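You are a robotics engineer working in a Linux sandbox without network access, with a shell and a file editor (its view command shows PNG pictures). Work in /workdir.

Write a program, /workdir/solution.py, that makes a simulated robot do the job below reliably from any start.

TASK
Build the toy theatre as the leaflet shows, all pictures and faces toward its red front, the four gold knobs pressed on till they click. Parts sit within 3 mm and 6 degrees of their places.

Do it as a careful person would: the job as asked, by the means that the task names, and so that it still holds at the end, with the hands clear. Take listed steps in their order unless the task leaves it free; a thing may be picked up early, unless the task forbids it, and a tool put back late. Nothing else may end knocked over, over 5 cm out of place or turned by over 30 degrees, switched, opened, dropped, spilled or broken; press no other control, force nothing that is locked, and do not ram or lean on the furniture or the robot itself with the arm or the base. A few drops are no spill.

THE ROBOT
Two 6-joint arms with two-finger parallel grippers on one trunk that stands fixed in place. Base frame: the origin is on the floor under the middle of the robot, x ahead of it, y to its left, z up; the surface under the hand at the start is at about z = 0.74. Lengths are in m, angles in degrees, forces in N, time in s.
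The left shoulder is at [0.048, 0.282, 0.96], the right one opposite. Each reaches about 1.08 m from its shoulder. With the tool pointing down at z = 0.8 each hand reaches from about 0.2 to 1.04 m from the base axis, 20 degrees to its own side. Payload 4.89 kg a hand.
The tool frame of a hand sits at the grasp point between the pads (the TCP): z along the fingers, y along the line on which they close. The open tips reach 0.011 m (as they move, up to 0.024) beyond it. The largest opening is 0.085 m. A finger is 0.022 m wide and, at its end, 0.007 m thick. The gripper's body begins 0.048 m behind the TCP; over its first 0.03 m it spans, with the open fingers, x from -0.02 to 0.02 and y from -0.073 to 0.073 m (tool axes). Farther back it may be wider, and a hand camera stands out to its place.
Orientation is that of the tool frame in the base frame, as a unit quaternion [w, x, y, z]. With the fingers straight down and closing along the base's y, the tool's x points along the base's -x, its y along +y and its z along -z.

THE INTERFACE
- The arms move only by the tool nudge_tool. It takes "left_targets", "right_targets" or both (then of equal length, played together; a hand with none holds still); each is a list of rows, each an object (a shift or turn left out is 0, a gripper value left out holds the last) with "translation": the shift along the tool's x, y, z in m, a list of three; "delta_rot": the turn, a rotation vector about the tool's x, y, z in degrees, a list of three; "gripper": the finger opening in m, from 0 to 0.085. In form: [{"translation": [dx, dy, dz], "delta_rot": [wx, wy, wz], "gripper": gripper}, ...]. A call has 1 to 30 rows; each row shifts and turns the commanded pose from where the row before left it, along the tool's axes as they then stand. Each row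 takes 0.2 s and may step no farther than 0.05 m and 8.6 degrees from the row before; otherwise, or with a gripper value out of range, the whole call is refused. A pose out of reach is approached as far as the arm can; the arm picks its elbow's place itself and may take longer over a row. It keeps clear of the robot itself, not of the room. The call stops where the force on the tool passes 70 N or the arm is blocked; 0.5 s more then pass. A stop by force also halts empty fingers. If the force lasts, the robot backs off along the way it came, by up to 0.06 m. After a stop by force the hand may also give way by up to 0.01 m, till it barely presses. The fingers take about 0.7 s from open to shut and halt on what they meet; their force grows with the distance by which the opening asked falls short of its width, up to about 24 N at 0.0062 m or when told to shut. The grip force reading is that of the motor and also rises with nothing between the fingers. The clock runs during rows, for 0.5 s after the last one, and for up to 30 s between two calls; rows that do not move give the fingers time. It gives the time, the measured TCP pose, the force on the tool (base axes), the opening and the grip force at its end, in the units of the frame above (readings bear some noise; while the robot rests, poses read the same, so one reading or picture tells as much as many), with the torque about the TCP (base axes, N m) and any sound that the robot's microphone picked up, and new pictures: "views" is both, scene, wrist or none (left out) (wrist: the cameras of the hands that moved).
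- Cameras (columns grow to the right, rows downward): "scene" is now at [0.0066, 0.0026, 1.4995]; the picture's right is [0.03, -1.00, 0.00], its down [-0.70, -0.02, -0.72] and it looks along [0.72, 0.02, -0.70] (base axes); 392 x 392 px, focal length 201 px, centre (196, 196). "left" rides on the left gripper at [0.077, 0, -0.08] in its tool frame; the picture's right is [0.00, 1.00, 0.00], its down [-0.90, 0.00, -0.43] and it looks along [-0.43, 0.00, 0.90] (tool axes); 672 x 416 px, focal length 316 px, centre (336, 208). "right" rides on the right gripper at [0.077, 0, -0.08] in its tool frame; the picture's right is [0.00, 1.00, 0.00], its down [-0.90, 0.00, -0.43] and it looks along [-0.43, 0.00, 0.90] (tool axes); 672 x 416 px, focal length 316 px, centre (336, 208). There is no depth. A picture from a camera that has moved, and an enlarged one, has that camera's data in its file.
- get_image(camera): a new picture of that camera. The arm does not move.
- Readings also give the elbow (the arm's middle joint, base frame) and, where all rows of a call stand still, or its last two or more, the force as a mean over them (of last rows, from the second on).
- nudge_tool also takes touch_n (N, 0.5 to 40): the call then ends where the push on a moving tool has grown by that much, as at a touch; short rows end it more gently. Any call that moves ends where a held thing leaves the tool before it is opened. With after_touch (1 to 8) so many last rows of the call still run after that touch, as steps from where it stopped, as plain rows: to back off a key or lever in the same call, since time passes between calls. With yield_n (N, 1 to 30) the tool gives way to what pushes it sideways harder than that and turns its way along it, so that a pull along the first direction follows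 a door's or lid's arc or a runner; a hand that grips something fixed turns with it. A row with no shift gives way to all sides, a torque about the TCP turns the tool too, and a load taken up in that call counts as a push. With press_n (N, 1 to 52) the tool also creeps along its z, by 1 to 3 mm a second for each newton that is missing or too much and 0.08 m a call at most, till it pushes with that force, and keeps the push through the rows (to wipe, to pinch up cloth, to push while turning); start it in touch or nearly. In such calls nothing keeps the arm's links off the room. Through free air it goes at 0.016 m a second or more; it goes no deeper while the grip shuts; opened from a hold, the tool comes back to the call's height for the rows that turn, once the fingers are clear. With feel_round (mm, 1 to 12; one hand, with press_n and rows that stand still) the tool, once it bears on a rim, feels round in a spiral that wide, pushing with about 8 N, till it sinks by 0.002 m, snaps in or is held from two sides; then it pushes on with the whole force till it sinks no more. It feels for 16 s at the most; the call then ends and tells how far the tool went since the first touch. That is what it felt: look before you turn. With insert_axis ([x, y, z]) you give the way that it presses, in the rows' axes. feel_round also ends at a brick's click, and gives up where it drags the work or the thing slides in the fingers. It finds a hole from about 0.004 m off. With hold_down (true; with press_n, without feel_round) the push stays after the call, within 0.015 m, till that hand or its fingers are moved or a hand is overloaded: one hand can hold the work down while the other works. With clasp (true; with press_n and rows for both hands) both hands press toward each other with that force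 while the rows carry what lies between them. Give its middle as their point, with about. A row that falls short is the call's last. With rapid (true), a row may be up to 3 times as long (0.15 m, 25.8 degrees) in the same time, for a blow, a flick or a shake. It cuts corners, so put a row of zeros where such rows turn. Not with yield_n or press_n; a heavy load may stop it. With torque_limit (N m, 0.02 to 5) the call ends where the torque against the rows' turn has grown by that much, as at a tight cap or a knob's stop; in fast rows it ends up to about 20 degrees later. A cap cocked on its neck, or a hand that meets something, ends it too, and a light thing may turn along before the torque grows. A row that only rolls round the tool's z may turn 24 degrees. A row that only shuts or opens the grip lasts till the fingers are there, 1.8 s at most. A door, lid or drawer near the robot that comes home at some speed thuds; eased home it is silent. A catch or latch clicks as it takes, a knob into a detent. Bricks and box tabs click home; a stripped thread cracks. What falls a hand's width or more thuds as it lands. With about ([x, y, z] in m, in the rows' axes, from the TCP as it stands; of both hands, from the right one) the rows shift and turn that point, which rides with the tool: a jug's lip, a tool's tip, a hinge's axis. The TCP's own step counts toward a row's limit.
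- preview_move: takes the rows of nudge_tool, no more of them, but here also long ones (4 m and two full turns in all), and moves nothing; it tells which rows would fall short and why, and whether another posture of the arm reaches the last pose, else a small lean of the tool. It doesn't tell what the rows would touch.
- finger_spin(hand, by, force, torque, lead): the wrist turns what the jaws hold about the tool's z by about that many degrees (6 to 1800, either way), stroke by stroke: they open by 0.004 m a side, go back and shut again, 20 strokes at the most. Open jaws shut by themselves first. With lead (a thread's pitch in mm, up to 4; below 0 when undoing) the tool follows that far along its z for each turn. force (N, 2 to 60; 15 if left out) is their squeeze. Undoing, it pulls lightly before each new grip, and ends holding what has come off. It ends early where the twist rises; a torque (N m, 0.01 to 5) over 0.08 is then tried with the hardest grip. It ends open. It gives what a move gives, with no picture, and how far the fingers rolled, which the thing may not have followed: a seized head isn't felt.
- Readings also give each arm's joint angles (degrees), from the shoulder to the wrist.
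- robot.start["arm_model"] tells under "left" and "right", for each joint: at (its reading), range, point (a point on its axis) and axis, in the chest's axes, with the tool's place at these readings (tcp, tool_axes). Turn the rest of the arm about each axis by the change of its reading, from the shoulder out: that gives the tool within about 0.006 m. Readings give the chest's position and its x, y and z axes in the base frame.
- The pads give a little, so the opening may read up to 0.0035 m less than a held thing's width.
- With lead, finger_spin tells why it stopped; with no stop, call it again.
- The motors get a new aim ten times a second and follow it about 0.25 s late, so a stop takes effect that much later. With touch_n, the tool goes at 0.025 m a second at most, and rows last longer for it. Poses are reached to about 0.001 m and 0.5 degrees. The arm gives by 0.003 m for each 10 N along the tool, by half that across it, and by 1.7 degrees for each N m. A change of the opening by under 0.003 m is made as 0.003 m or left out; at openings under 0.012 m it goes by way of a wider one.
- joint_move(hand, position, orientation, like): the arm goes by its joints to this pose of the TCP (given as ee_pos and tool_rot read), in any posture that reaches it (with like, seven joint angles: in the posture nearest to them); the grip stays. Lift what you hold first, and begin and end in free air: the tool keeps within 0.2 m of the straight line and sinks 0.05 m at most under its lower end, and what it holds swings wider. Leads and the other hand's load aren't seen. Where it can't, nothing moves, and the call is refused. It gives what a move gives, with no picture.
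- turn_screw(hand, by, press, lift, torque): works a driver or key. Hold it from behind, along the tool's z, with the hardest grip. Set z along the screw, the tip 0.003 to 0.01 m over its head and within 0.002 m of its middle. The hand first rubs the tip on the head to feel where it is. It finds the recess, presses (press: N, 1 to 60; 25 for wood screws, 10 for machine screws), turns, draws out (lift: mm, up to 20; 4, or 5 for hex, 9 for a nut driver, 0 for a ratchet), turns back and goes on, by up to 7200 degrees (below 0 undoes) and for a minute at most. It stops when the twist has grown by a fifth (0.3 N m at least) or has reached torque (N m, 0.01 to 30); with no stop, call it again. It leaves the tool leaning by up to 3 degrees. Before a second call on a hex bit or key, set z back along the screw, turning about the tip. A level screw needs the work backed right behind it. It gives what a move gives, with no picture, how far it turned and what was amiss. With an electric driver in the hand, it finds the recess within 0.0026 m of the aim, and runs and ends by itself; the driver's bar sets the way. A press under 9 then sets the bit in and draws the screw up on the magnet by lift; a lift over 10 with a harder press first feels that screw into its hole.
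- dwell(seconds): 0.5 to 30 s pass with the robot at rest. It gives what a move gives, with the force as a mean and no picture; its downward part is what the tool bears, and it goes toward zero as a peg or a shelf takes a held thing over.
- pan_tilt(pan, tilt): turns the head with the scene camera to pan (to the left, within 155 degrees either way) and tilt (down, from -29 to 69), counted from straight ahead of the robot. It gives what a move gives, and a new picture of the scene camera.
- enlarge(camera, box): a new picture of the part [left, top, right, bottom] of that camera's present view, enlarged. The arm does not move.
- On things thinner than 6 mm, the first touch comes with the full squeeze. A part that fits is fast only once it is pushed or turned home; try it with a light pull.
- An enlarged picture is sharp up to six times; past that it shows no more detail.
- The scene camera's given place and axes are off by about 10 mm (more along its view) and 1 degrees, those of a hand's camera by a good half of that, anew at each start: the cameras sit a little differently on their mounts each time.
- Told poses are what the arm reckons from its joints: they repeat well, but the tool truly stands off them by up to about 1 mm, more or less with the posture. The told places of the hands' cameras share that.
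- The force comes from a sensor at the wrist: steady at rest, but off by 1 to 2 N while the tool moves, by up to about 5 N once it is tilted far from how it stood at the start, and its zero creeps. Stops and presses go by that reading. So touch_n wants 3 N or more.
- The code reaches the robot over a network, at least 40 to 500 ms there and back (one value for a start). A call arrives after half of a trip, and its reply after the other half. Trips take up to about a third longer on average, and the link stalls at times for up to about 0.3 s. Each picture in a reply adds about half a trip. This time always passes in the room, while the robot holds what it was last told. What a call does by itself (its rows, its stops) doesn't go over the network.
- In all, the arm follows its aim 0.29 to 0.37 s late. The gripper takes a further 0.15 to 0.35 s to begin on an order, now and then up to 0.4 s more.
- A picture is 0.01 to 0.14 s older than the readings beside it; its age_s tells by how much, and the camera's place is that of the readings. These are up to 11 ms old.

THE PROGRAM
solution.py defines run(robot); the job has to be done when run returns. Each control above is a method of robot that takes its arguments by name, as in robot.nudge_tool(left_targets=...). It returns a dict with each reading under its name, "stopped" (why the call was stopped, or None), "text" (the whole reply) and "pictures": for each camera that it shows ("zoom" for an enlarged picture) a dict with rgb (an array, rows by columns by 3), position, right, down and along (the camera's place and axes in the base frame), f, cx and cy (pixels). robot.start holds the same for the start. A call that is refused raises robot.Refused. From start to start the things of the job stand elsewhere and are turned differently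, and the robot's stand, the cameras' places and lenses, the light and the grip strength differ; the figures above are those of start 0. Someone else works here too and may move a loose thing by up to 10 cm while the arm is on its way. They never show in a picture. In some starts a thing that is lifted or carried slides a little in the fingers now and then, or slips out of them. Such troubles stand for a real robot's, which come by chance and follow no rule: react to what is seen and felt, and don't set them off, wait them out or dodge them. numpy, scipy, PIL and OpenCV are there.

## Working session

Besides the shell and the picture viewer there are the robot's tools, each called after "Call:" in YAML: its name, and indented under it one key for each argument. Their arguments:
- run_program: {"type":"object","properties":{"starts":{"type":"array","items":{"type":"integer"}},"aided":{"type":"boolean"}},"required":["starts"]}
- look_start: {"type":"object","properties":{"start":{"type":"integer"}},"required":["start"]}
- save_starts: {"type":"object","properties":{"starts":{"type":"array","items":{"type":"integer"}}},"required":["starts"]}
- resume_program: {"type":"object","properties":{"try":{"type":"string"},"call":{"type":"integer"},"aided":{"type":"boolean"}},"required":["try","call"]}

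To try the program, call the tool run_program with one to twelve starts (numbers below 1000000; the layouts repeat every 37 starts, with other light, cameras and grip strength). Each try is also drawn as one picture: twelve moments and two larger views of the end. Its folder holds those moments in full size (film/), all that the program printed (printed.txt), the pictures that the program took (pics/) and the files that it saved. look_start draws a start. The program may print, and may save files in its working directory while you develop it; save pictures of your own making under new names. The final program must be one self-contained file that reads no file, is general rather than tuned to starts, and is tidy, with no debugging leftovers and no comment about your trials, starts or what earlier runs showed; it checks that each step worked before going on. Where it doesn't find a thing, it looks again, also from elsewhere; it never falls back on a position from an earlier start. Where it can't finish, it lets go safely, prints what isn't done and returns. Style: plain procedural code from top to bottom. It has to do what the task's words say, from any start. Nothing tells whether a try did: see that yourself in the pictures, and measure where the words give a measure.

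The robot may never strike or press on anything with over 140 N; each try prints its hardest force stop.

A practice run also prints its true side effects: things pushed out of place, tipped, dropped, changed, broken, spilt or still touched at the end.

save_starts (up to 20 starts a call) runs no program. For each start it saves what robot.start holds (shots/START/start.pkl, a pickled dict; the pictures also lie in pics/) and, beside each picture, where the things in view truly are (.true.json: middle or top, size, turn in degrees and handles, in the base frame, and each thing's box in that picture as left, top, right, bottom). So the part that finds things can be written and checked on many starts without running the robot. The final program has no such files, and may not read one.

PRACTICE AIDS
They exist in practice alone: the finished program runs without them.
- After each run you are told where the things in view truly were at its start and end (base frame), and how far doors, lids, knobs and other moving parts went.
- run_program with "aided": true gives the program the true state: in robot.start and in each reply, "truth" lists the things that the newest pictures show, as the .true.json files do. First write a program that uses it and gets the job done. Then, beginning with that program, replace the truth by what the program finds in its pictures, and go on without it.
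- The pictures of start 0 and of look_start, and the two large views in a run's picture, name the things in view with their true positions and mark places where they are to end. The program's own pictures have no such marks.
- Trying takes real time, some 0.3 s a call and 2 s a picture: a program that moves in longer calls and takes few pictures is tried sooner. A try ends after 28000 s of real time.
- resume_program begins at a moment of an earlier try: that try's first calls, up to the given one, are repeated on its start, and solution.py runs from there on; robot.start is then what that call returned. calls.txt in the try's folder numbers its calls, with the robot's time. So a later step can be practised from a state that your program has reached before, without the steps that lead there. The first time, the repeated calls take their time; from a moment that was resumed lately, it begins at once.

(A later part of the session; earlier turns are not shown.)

```bash
cd /workdir; ls; ls src dev; wc -l src/*; cat build.py; cat src/a_shapes.py src/b_arm.py
```

```text
build.py
dev
pics
runs
shots
solution.py
src
src_022
start0
dev:
a.py
b.py
base.py
cal0.pkl
cal0.py
cal13.pkl
common7.py
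dh.py
ds.py
dv.py
e1.py
e10.py
e2.py
e3.py
e4.py
e5.py
e6.py
e7.py
e8.py
e9.py
f1.py
f2.py
f3.py
f4.py
f5.py
gt.py
gt2.py
gt_00.pkl
gt_01.pkl
gt_02.pkl
gt_03.pkl
gt_04.pkl
gt_05.pkl
gt_06.pkl
gt_07.pkl
gt_08.pkl
gt_09.pkl
gt_10.pkl
gt_11.pkl
gt_13.pkl
gt_14.pkl
gt_15.pkl
gt_16.pkl
gt_17.pkl
gt_18.pkl
gt_19.pkl
gt_20.pkl
gt_21.pkl
h1.py
lay.py
layouts.pkl
lg.py
lib.py
mont.py
o1.py
p1.py
p2.py
p3.py
pm.py
r1.py
r2.py
r3.py
rd.py
rect.py
rem.py
rs.py
s1.txt
s2.txt
seated.py
sh.py
sim.py
sub.py
sub.py.bak
t1.py
t10.py
t11.py
t12.py
t13.py
t2.py
t3.py
t4.py
t5.py
t6.py
t7.py
t8.py
t9.py
v1.py
v10.py
v11.py
v2.py
v3.py
v4.py
v5.py
v6.py
v7.py
v8.py
v9.py
vis0.py
w1.py
world13.pkl
x_drop.py
x_feel.py

src:
a_shapes.py
b_arm.py
c_vision.py
d_survey.py
e_plan.py
f_skills.py
g_room.py
h_search.py
i_rescue.py
y_main.py
z_debug.py
   232 src/a_shapes.py
   348 src/b_arm.py
   415 src/c_vision.py
   130 src/d_survey.py
   165 src/e_plan.py
   358 src/f_skills.py
   179 src/g_room.py
   228 src/h_search.py
   237 src/i_rescue.py
   116 src/y_main.py
    90 src/z_debug.py
  2498 total
"""build.py [final | RUN CALL] [--extra file]"""
import sys,glob,pickle,zlib,base64
a=sys.argv[1:]; extra=''
if '--extra' in a: i=a.index('--extra'); extra=open(a[i+1]).read(); a=a[:i]
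parts=[open(f).read().strip('\n') for f in sorted(glob.glob('/workdir/src/[a-y]_*.py'))]
s='\n\n\n'.join(parts)+'\n'
if a!=['final']:
    R=''
    if a:
        S=pickle.load(open(glob.glob(f'/workdir/runs/{a[0]}*/s{int(a[1]):04d}.pkl')[0],'rb')); S['calls']=int(a[1]); R=base64.b64encode(zlib.compress(pickle.dumps(S))).decode()
    s+=f'\n\nRESUME={R!r}\n'+open('/workdir/src/z_debug.py').read()+'\n'+extra
compile(s,'solution.py','exec'); open('/workdir/solution.py','w').write(s); print(len(s.splitlines()),'lines')
"""Builds the toy theatre of the leaflet with two arms and their hand cameras.

Every thing on the table is a set of convex solids with a pose. The same solids are used to find
the thing in pictures, to keep the hands clear of it and to check where it came to sit.
Shapes are given in mm, everything else is in m and degrees. A thing's x runs to the right as seen
from its front, its y to the back, its z up from its foot.
"""
import itertools
import math

import cv2
import numpy as np
from scipy import ndimage
from scipy.spatial import ConvexHull, cKDTree
from scipy.spatial.transform import Rotation

TABLE = 0.740
GREY, WOOD, RED, PINK, PURPLE, BLUE, GREEN, DARK = range(8)

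things = {}
lost = {}
hands = {"left": {"side": 1}, "right": {"side": -1}}
link = {}
chance = np.random.default_rng(1)


# ---------------------------------------------------------------- poses

def shift(x=0.0, y=0.0, z=0.0):
    pose = np.eye(4)
    pose[:3, 3] = x, y, z
    return pose


def turn(x=0.0, y=0.0, z=0.0):
    pose = np.eye(4)
    pose[:3, :3] = cv2.Rodrigues(np.radians([x, y, z], dtype=float))[0]
    return pose


def mm(x=0.0, y=0.0, z=0.0):
    return shift(x / 1000, y / 1000, z / 1000)


def inverse(pose):
    return np.linalg.inv(pose)


def carry(pose, points):
    return points @ pose[:3, :3].T + pose[:3, 3]


def rotation_of(pose):
    return Rotation.from_matrix(pose[:3, :3]).as_rotvec(degrees=True)


def heading(pose):
    return math.degrees(math.atan2(pose[1, 0], pose[0, 0]))


def tilt(pose):
    return math.degrees(math.acos(min(1.0, max(-1.0, pose[2, 2]))))


def wrap(degrees):
    return (degrees + 180) % 360 - 180


def length(vectors):
    return np.linalg.norm(vectors, axis=-1)


UP, DOWN = np.array([0, 0, 1.0]), turn(y=180)


# ---------------------------------------------------------------- shapes

def solid(corners, colour, front=None):
    """A convex solid: corners, face planes, face colours, and edges with their two faces."""
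    corners = np.array(corners, float) / 1000
    hull = ConvexHull(corners)
    planes, face = np.unique(hull.equations.round(6) + 0.0, axis=0, return_inverse=True)
    face = face.ravel()
    edges = [(*np.delete(hull.simplices[i], k), face[i], face[j])
             for i, around in enumerate(hull.neighbors) for k, j in enumerate(around) if face[i] < face[j]]
    colours = np.where(planes[:, 1] < -0.99, colour if front is None else front, colour)
    middle = (corners.min(0) + corners.max(0)) / 2
    return {"corners": corners, "planes": planes, "colours": colours, "edges": np.array(edges),
            "triangles": corners[hull.simplices], "middle": middle, "radius": length(corners - middle).max()}


def box(x, y, z, colour, front=None):
    return solid(list(itertools.product(x, y, z)), colour, front)


def lathe(profile, colour, x=0, y=0, sides=24):
    angles = np.arange(sides) * 2 * np.pi / sides
    return solid([(x + r * np.cos(a), y + r * np.sin(a), z) for r, z in profile for a in angles], colour)


def flat(outline, front):
    return solid([(side * x, y, z) for x, z in outline for side in (-1, 1) for y in (-2, 2)], WOOD, front)


def arc(wide, high, z, first=0, last=90, steps=7):
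    angles = np.radians(np.linspace(first, last, steps))
    return list(zip(wide * np.cos(angles), z + high * np.sin(angles)))


def tab(half, top=14):
    return flat([(half - 1.5, 0), (half, 1.5), (half, top)], WOOD)


def paint(outline, colour, x=0):
    """A patch of a flat's picture."""
    return solid([(x + side * u, y, z) for u, z in outline for side in (-1, 1) for y in (-2.05, -2)], colour)


def dot(x, z, radius, colour):
    return paint(arc(radius, radius, z, -90, 90), colour, x)


def doll(colour, *headwear):
    return [lathe([(11, 0), (12, 1), (12, 14), (9.3, 29), (6, 33)], colour),
            lathe(arc(9.3, 9.3, 41, -65, 75, 6), WOOD, sides=16), *headwear]


def bar():
    return [box((-127, 127), (-11, 11), (0, 10), BLUE),
            *[lathe([(3.5, -0.05), (3.5, 10.05)], DARK, x, sides=12) for x in (-115, 115)]]


def printed(across, up, colour):
    """A patch on the leaflet's sloping face."""
    return solid([(x, u * 150 / 304.5, u * 265 / 304.5 + z) for x in across for u in up for z in (0, 0.2)], colour)


def shape(solids, spacing=0.004):
    """A thing's solids, the most telling one first, with a cloud of points over their surface."""
    cloud = []
    for a, b, c in np.concatenate([s["triangles"] for s in solids]):
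        steps = int(max(length(b - a), length(c - a), length(c - b)) / spacing * 1.5) + 1
        u, v = np.array([(i, j) for i in range(steps + 1) for j in range(steps + 1 - i)]).T / steps
        cloud.append(a + u[:, None] * (b - a) + v[:, None] * (c - a))
    corners = np.concatenate([s["corners"] for s in solids])
    cloud = np.concatenate([corners, *cloud])
    cloud = cloud[np.unique((cloud / spacing).round(), axis=0, return_index=True)[1]]
    middle = (corners.min(0) + corners.max(0)) / 2
    return {"solids": solids, "cloud": cloud, "corners": corners, "middle": middle,
            "radius": length(corners - middle).max()}


STAGE_TOP, RACK_TOP, SOCKET, PEG = 26, 17, 14, 10
SLOTS = {"backdrop": (0, 64, 75), "hill": (0, 34, 60), "fir": (-66, 7, 13), "apple tree": (66, 7, 13),
         "toadstool": (58, -24, 9), "left curtain": (-83, -62, 17), "right curtain": (83, -62, 17)}
PEGS = {"green doll": (18, -52), "wizard": (-4, -2), "queen": (-40, -35)}
HOLES = {"back left": (-115, 65), "back right": (115, 65), "front left": (-115, -65), "front right": (115, -65)}
IN_RACK = {"left rack": {"toadstool": (0, -105), "hill": (0, -40), "fir": (-50, 30), "apple tree": (50, 30),
                         "backdrop": (0, 105)},
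           "right rack": {"curtain 1": (-50, 40), "curtain 2": (50, 40), "post 1": (-75, -40),
                          "post 2": (-25, -40), "post 3": (25, -40), "post 4": (75, -40)}}
PARTS = ["gable", "back bar", *IN_RACK["left rack"], *IN_RACK["right rack"], *PEGS, "knob 1", "knob 2", "knob 3", "knob 4"]
INLAY = (STAGE_TOP, STAGE_TOP + 0.05)

SHAPES = {
    "stage": shape([box((-130, 130), (-73, 80), (0, STAGE_TOP), WOOD),
                    box((-130, 130), (-80, -73), (0, STAGE_TOP), RED),
                    *[box((x - half - 0.2, x + half + 0.2), (y - 2, y + 2), INLAY, DARK)
                      for x, y, half in SLOTS.values()],
                    *[lathe([(6.8, z) for z in INLAY], DARK, x, y, 20) for x, y in HOLES.values()],
                    *[lathe([(2.6, STAGE_TOP), (2.6, STAGE_TOP + PEG)], WOOD, x, y, 12)
                      for x, y in PEGS.values()]]),
    "left rack": shape([box((-105, 105), (-125, 125), (0, RACK_TOP), WOOD)]),
    "right rack": shape([box((-105, 105), (-62.5, 62.5), (0, RACK_TOP), WOOD)]),
    "leaflet": shape([printed((66, 181), (20, 70), WOOD), printed((66, 181), (9, 20), BLUE),
                      printed((66, 181), (70, 81), BLUE),
                      solid([(x, y, z) for x in (-210, 210) for y, z in ((0, 0), (150, 265), (195, 0))], GREY)], 0.01),
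    "other work": shape([box((-1600, -1120), (0, 400), (0, 30), GREY), box((-1600, -1230), (400, 650), (0, 270), GREY)], 0.03),
    "green doll": shape(doll(GREEN, lathe(arc(9.8, 9.8, 42.5, 10, 80, 4), WOOD, sides=16))),
    "wizard": shape(doll(PURPLE, lathe([(10.5, 45.5), (10.5, 47)], PURPLE),
                         lathe([(7.5, 47), (0.5, 64)], PURPLE, sides=16))),
    "queen": shape(doll(PINK, lathe([(7.5, 47), (8.5, 55)], WOOD, sides=16))),
    "toadstool": shape([flat(arc(19, 20, 35), RED), tab(9, 35), paint([(9, 14), (9, 35)], GREY)]),
    "hill": shape([flat([(95, 14), *arc(95, 28, 26, steps=9)], GREEN), tab(60),
                   solid([(x, y, z) for x, z in ((-20, 14), (16, 14), (0.5, 53.8), (-9.5, 53.8)) for y in (-2.05, -2)], WOOD),
                   *[dot(x, z, 3.3, DARK) for x, z in ((-70, 26), (-50, 36), (-35, 23), (35, 34), (52, 23), (72, 30))]]),
    "fir": shape([flat([(21.6, 54), (11.2, 81)], GREEN), flat([(28, 26), (17.6, 54)], GREEN),
                  flat([(15.2, 81), (2, 110)], GREEN), tab(13, 26), paint([(13, 14), (13, 26)], DARK)]),
    "apple tree": shape([flat(arc(28, 35, 73, -90, 90, 13), GREEN), tab(13, 45), paint([(13, 14), (13, 38)], DARK)]),
    "curtain": shape([flat([(20, 14), (20, 132)], RED), tab(17),
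                      *[paint([(20, low), (20, high)], WOOD) for low, high in ((14, 20), (52.5, 59.2))]]),
    "backdrop": shape([flat([(95, 14), (95, 124)], BLUE), tab(75), paint([(19, 14), (19, 76)], GREY, -5),
                       *[paint([(8, 14), (8, 86)], GREY, x) for x in (-32, 22)], dot(55, 97, 15, WOOD),
                       *[paint([(11, 86), (0, 104)], RED, x) for x in (-32, 22)]]),
    "post": shape([lathe([(6, 0), (7, 1), (7, 145)], GREY), lathe([(3, 145), (3, 161.5), (2, 163)], WOOD, sides=16)]),
    "back bar": shape(bar()),
    "gable": shape([*bar(), flat(arc(88, 42, 10, steps=9), WOOD), paint(arc(79, 32, 13.5, steps=9), BLUE)]),
    "knob": shape([lathe([(8, 0), (9, 1), (9, 12), (6.5, 17.5), (2, 20)], WOOD)]),
}


def kind_of(name):
    return name.rstrip("1234 ")


def shape_of(name):
    return SHAPES[kind_of(name)]


def pose_of(name):
    return things[name]["pose"]


def middle_of(name):
    return carry(pose_of(name), shape_of(name)["middle"])


def top_of(name):
    return carry(pose_of(name), shape_of(name)["corners"])[:, 2].max()


def riders(name):
    """The thing and all that sits in or on it."""
    return [name, *[rider for other in things if things[other].get("on") == name for rider in riders(other)]]


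def relocate(name, pose):
    change = pose @ inverse(pose_of(name))
    for rider in riders(name):
        things[rider]["pose"] = change @ pose_of(rider)


# ---------------------------------------------------------------- the arms and what they may touch

TRAVEL_GAP, WIDE_GAP = 0.012, 0.022
TRAVEL_FLOOR = TABLE + 0.08
gripper_shapes = {}


def fingertip(opening):
    """How far the tips reach beyond the TCP, from the finger's linkage."""
    return (math.sqrt(57.5 ** 2 - (opening * 500 - 5.5) ** 2) - 33) / 1000


def gripper(opening):
    width = round(opening * 1000)
    if width not in gripper_shapes:
        y, tip, shut = width / 2, fingertip(width / 1000) * 1000, 1 - width / 85
        solids = [box((-20, 20), (-42, 42), (-104, -48), DARK), lathe([(39, -242), (39, -100)], DARK, sides=12),
                  box((-56, -36), (-18, 18), (-122, -83), DARK), box((36, 108), (-25, 25), (-128, -72), DARK)]
        knuckle = [(y + 1, tip - 39), (y + 13, tip - 41), (y + 31, tip - 47), (68 - 6 * shut, 24 * shut - 88),
                   (40, -100), (8, -78)]
        for side, x in itertools.product((-1, 1), [(-1, 1)]):
            solids += [solid([(i * a, side * b, tip - c) for i in x for a, c in ((8, 0), (11, 3), (11, 38))
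                              for b in (y, y + 7.5)], DARK),
                       box((-8, 8), (side * (y + 7), side * (y + 13)), (tip - 42, tip - 6), DARK),
                       solid([(i * 14, side * b, c) for i in x for b, c in knuckle], DARK),
                       solid([(i * 19.5, side * (b + j), c) for i in x for j in (-6, 6)
                              for b, c in ((y + 7.7, tip - 39), (13, -80))], DARK)]
        corners = np.concatenate([s["corners"] for s in solids])
        gripper_shapes[width] = {"solids": solids, "corners": corners, "middle": np.array([0, 0, -0.1]), "radius": 0.17}
    return gripper_shapes[width]


def shoulder(hand):
    return np.array([0.06, 0.42 * hands[hand]["side"], 0.96])


def posture(hand, tool):
    """Reach to spare (below 0: not reached), the tool's roll counted through, and balls round the links."""
    side, axis = hands[hand]["side"], tool[:3, 2]
    wrist = tool[:3, 3] - 0.242 * axis - shoulder(hand)
    out = math.hypot(wrist[0], wrist[1])
    if out < 0.2:
        return out - 0.21, 0.0, None
    swing = math.atan2(wrist[1], wrist[0]) + side * math.asin(0.134 / out)
    ahead, left = np.array([math.cos(swing), math.sin(swing), 0]), np.array([-math.sin(swing), math.cos(swing), 0])
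    pitch = math.atan2(-axis @ ahead, -axis[2])
    last = ahead * math.cos(pitch) - np.array([0, 0, math.sin(pitch)])
    bend = wrist - 0.1 * last
    u, v = bend @ ahead, bend[2]
    span = math.hypot(u, v)
    roll = math.degrees(math.atan2(tool[:3, 1] @ -last, tool[:3, 0] @ -last))
    if not 0.25 < span < 0.817 or abs(axis @ left) > 0.94 or abs(roll) > 170 or math.degrees(pitch) > 60:
        return min(0.817 - span, -0.001), math.degrees(swing) + roll, None
    raised = math.atan2(v, u) + math.acos((span ** 2 + 0.425 ** 2 - 0.392 ** 2) / (2 * span * 0.425))
    elbow = 0.425 * (ahead * math.cos(raised) + np.array([0, 0, math.sin(raised)]))
    forearm = u * ahead + np.array([0, 0, v])
    balls = [(wrist, 0.06), (bend, 0.06), (forearm, 0.06), ((bend + forearm) / 2, 0.05), (elbow, 0.06)]
    balls += [(elbow + k * (forearm - elbow), 0.045) for k in (0.2, 0.4, 0.6, 0.8)]
    balls += [(wrist + k * axis, 0.045) for k in (0.06, 0.12)]
    return 0.817 - span, math.degrees(swing) + roll, np.array([(*(c + shoulder(hand)), r) for c, r in balls])


def reaches(hand, tool, spare=0.006):
    return posture(hand, tool)[0] >= spare


def drawn_in(hand, tool, most=0.2):
    """The same pose, drawn toward the shoulder as far as it takes to reach it."""
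    way = shoulder(hand) - tool[:3, 3]
    for distance in np.arange(0, most, 0.01):
        nearer = shift(*way[:2] / length(way[:2]) * distance) @ tool
        if reaches(hand, nearer, 0.012):
            return nearer
    return tool


def other(hand):
    return "left" if hand == "right" else "right"


def arm_balls(hand, tool, *more):
    """Balls (middle and radius) round an arm's links, its gripper and its side of the trunk."""
    links = posture(hand, tool)[2]
    balls = [(*carry(tool, np.array(c) / 1000), r) for c, r in
             (((0, 0, -10), 0.05), ((0, 0, -70), 0.075), ((75, 0, -100), 0.045), *more)]
    balls += [(0.03, y * hands[hand]["side"], 0.96, 0.13) for y in (0, 0.2, 0.4)]
    return np.array(balls) if links is None else np.concatenate([links, balls])


def obstacles(hand, without=(), parked_other=False):
    """Points on all things, and balls round the other arm: as it stands, or parked with room kept below it."""
    idle = other(hand)
    points = [carry(pose_of(name), shape_of(name)["cloud"]) for name in things
              if name not in without and name != hands[hand].get("load")]
    return {"points": np.concatenate([np.zeros((0, 3)), *points]),
            "arm": arm_balls(idle, parking(idle), ((0, 0, 80), 0.07), ((0, 0, 160), 0.05)) if parked_other
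            else arm_balls(idle, hands[idle]["tool"])}


def gap(form, pose, points):
    """How far the nearest of the points is from a shape, counted up to 0.03 m."""
    points = points[length(points - carry(pose, form["middle"])) < form["radius"] + 0.03]
    points = carry(inverse(pose), points)
    least = 0.03
    for piece in form["solids"]:
        near = points[(np.abs(points - piece["middle"]) < np.ptp(piece["corners"], axis=0) / 2 + least).all(1)]
        if len(near):
            least = min(least, (near @ piece["planes"][:, :3].T + piece["planes"][:, 3]).max(1).min())
    return least


def clearance(hand, tool, opening, around, load=None, floor=TABLE):
    """The least gap of arm, gripper and load (its shape and pose in the tool) to anything."""
    balls = posture(hand, tool)[2]
    if balls is None:
        return -1.0
    bodies = [(gripper(opening), tool)] + ([(load[0], tool @ load[1])] if load else [])
    corners = np.concatenate([carry(pose, form["corners"]) for form, pose in bodies])
    gaps = [corners[:, 2].min() - floor, (balls[:, 2] - balls[:, 3]).min() - TABLE - 0.01]
    for wall in link["walls"]:
        gaps += [(corners @ wall[:3]).min() + wall[3], (balls[:, :3] @ wall[:3] - balls[:, 3]).min() + wall[3]]
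    own = np.concatenate([balls, [(*carry(tool, np.array([0.02, 0, -0.06])), 0.1)]])
    gaps.append((length(own[:, None, :3] - around["arm"][:, :3]) - own[:, 3:] - around["arm"][:, 3]).min() - 0.02)
    high = around["points"][around["points"][:, 2] > (balls[:, 2] - balls[:, 3]).min() - 0.04]
    if len(high):
        gaps.append((length(high[:, None] - balls[:, :3]) - balls[:, 3]).min())
    if load:
        gaps.append(gap(*bodies[1], around["arm"][:, :3]) if min(gaps) > 0 else -1.0)
    if min(gaps) > 0:
        gaps += [gap(form, pose, around["points"]) for form, pose in bodies]
    return min(gaps)


def holder():
    return next((hand for hand in hands if hands[hand]["load"]), None)


def load_of(hand):
    name = hands[hand].get("load")
    return (shape_of(name), hands[hand]["hold"]) if name else None


def lowest(tool, opening, load=None):
    low = carry(tool, gripper(opening)["corners"])[:, 2].min()
    return min(low, carry(tool @ load[1], load[0]["corners"])[:, 2].min()) if load else low


# ---------------------------------------------------------------- moving

def note(reply):
    """Takes over the readings of a reply; what a hand holds goes with it."""
    for hand, state in hands.items():
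        w, x, y, z = reply[hand + "_tool_rot"]
        state["tool"] = shift(*reply[hand + "_ee_pos"])
        state["tool"][:3, :3] = Rotation.from_quat([x, y, z, w]).as_matrix()
        state["opening"] = min(max(reply[hand + "_gripper_width"], 0.0), 0.085)
        state["force"] = np.array(reply[hand + "_contact_force"])
        if state.get("load"):
            relocate(state["load"], state["tool"] @ state["hold"])
    return reply


def send(hand, rows, **options):
    """Runs rows on one hand and tells why they were stopped, if they were."""
    for first in range(0, len(rows), 30):
        reply = note(link["robot"].nudge_tool(**{hand + "_targets": rows[first:first + 30]}, **options))
        link["heard"] = link.get("heard", "") + "".join(line for line in reply["text"].splitlines() if "heard" in line)
        if "left the tool" in (reply["stopped"] or ""):
            raise RuntimeError(f"the {hand} hand lost what it held")
        if reply["stopped"]:
            return reply["stopped"]
    return None


def rows_along(poses):
    steps = [inverse(a) @ b for a, b in zip(poses, poses[1:])]
    return [{"translation": step[:3, 3].tolist(), "delta_rot": rotation_of(step).tolist()} for step in steps]


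def coordinates(hand, tool):
    """Place, lean and roll: moving straight in these never turns the wrist through its stop."""
    axis = tool[:3, 2]
    lean = np.array([axis[1], -axis[0]])
    lean *= math.degrees(math.acos(min(1.0, -axis[2]))) / max(length(lean), 1e-9)
    roll, counted = heading(inverse(turn(*lean)) @ tool @ DOWN), posture(hand, tool)[1]
    return np.array([*tool[:3, 3], *lean, counted + wrap(roll - counted)])


def tool_at(c):
    return shift(*c[:3]) @ turn(*c[3:5]) @ turn(z=c[5]) @ DOWN


def between(a, b, step, degrees):
    count = int(max(length(b[:3] - a[:3]) / step, (length(b[3:5] - a[3:5]) + abs(b[5] - a[5])) / degrees)) + 1
    return [tool_at(a + (b - a) * k / count) for k in range(1, count + 1)]


def glide(hand, *stops, step=0.04, **options):
    """Moves straight from stop to stop, resting briefly at each corner."""
    here, rows = hands[hand]["tool"], []
    for stop in stops:
        rows += [{}] * (2 if rows else 0)
        rows += rows_along([here, *between(coordinates(hand, here), coordinates(hand, stop), step, 8)])
        here = stop
    return send(hand, rows, **options)


def routes(hand, goal, attempts):
    """Lists of stops that lead to the goal clear of everything, low and roomy ones first."""
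    start, opening, load, around = hands[hand]["tool"], hands[hand]["opening"], load_of(hand), obstacles(hand)
    rooms = [clearance(hand, pose, opening, around, load) for pose in (start, goal)]
    if not reaches(hand, goal, 0.003) or rooms[1] < 0.001:
        return
    room = min(TRAVEL_GAP, *rooms) - 0.002
    floor = min(TRAVEL_FLOOR, *[lowest(pose, opening, load) for pose in (start, goal)]) - 0.002

    def free(pose, wanted):
        afar = min(length(pose[:2, 3] - end[:2, 3]) for end in (start, goal)) > 0.05
        return (lowest(pose, opening, load) > (TRAVEL_FLOOR - 0.002 if afar else floor)
                and clearance(hand, pose, opening, around, load) > (wanted - 0.002 if afar else room))

    heights = sorted(itertools.product(np.arange(8) * 0.025, (WIDE_GAP, TRAVEL_GAP)), key=lambda h: h[0] - 6 * h[1])
    for attempt in range(attempts):
        higher, wanted = heights[(attempt - 1) % 16] if attempt else (0, WIDE_GAP)
        top = max(start[2, 3], goal[2, 3]) + higher
        stops = [shift(*chance.normal(0, 0.06 * (attempt > 16), 2), top - end[2, 3]) @ end for end in (start, goal)]
        stops = [*([drawn_in(hand, stop) for stop in stops] if attempt else []), goal]
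        stops = [b for a, b in zip([start, *stops], stops) if b is goal or np.abs(a - b).max() > 0.002]
        ends = [coordinates(hand, pose) for pose in (start, *stops)]
        if all(reaches(hand, stop, 0.003) for stop in stops) and all(
                free(pose, wanted) for a, b in zip(ends, ends[1:]) for pose in between(a, b, 0.015, 7)):
            yield stops


def joints_allow(hand, stops):
    """Asks the robot whether its arm can follow that way."""
    ends = [coordinates(hand, pose) for pose in (hands[hand]["tool"], *stops)]
    poses = [hands[hand]["tool"], *[pose for a, b in zip(ends, ends[1:]) for pose in between(a, b, 0.12, 35)]]
    return "would fall short" not in link["robot"].preview_move(**{hand + "_targets": rows_along(poses)[:30]})["text"]


def go(hand, goal, attempts=17):
    """Goes to the goal if there is a free way; tells whether there was."""
    stops = next((s for s in itertools.islice(routes(hand, goal, attempts), 4) if joints_allow(hand, s)), None)
    if stops is None:
        return False
    stopped = glide(hand, *stops)
    if stopped or length(hands[hand]["tool"][:3, 3] - goal[:3, 3]) > 0.008:
        raise RuntimeError(stopped or f"the {hand} hand fell short")
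    return True


def parking(hand):
    return shift(0.45, 0.56 if hand == "left" else -0.36, 1.10) @ DOWN


def parked(hand):
    return length(hands[hand]["tool"][:3, 3] - parking(hand)[:3, 3]) < 0.01


def park(hand):
    if not parked(hand):
        travel(hand, parking(hand))


def travel(hand, goal):
    """Goes to the goal on a free way; the other hand makes way if it has to."""
    idle = other(hand)
    if go(hand, goal):
        return
    for place in (parking(idle), shift(0.3, 0, 0.1) @ parking(idle), parking(idle)):
        if length((hands[idle]["tool"] - place)[:3, 3]) > 0.01:
            go(idle, place, 150)
        if go(hand, goal, 150):
            return
    raise RuntimeError(f"no free way for the {hand} hand")


def slide(hand, way, step=0.002, **options):
    """Shifts the tool in the base's axes, by whole millimetres as the arm does."""
    count = math.ceil(length(np.array(way)) / step - 0.01)
    steps = np.diff(np.outer(np.arange(count + 1) / max(count, 1), way).round(3), axis=0)
    return send(hand, [{"translation": (s @ hands[hand]["tool"][:3, :3]).tolist()} for s in steps], **options)


def rise(hand, height):
    """Draws the tool up, as far as the arm reaches; a pressed arm first unbends."""
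    goal = hands[hand]["tool"][2, 3] + height
    for _ in range(3):
        tool = hands[hand]["tool"]
        ways = [up for up in np.arange(goal - tool[2, 3], 0.002, -0.004) if reaches(hand, above(tool, up), 0.002)]
        if ways and slide(hand, way_up(tool) * ways[0], 0.006):
            raise RuntimeError(f"the {hand} hand was stopped on its way up")


def touch_down(hand, depth, force=4, up=UP):
    """Lowers the tool until it feels something twice at one height; tells whether it did within that depth."""
    goal, felt = hands[hand]["tool"][2, 3] - depth, math.inf
    while slide(hand, up * (goal - hands[hand]["tool"][2, 3]), 0.002, touch_n=force):
        height = hands[hand]["tool"][2, 3]
        if felt - height < 0.0015 or height < goal + 0.006:
            return True
        felt = height
        slide(hand, up * 0.002)
    return False


def way_up(tool):
    """The steepest way up on which a thing between the fingers stays between them, per metre of height."""
    way = UP - tool[:3, 1] * tool[2, 1] * (abs(tool[2, 1]) > 0.1)
    return way / way[2]


def above(tool, height):
    return shift(*way_up(tool) * height) @ tool


def come_down(hand, tool):
    """Lines the tool up over a pose and lowers it there, feeling for anything in the way."""
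    settle(hand, above(tool, hands[hand]["tool"][2, 3] - tool[2, 3]))
    if touch_down(hand, hands[hand]["tool"][2, 3] - tool[2, 3], 6, way_up(tool)):
        raise RuntimeError(f"the {hand} hand met something on its way down")


def settle(hand, tool, point=np.zeros(3)):
    """A short move that brings a point (in the tool's axes) as near to its place as the arm can."""
    change = inverse(hands[hand]["tool"]) @ tool
    if length(rotation_of(change)) > 0.4:
        glide(hand, tool, step=0.008)
    for _ in range(2):
        miss = carry(tool, point) - carry(hands[hand]["tool"], point)
        slide(hand, miss.round(3) * (np.abs(miss) > 0.00055), 0.008)
    if length(miss) > 0.006:
        raise RuntimeError(f"the {hand} hand does not get to its place")


def fingers(hand, opening):
    if opening == 0 or abs(opening - hands[hand]["opening"]) > 0.002:
        send(hand, [{"gripper": opening}])


def view_from(target, distance, bearing, slant):
    """The tool pose whose camera sees the target, clear of the fingers, along that bearing and slant."""
    tool = turn(z=bearing) @ turn(y=17 - slant) @ DOWN
    sight = tool[:3, :3] @ np.array([-math.sin(math.radians(17)), 0, math.cos(math.radians(17))])
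    return shift(*(target - distance * sight - tool[:3, :3] @ np.array([0.077, 0, -0.08]))) @ tool
```

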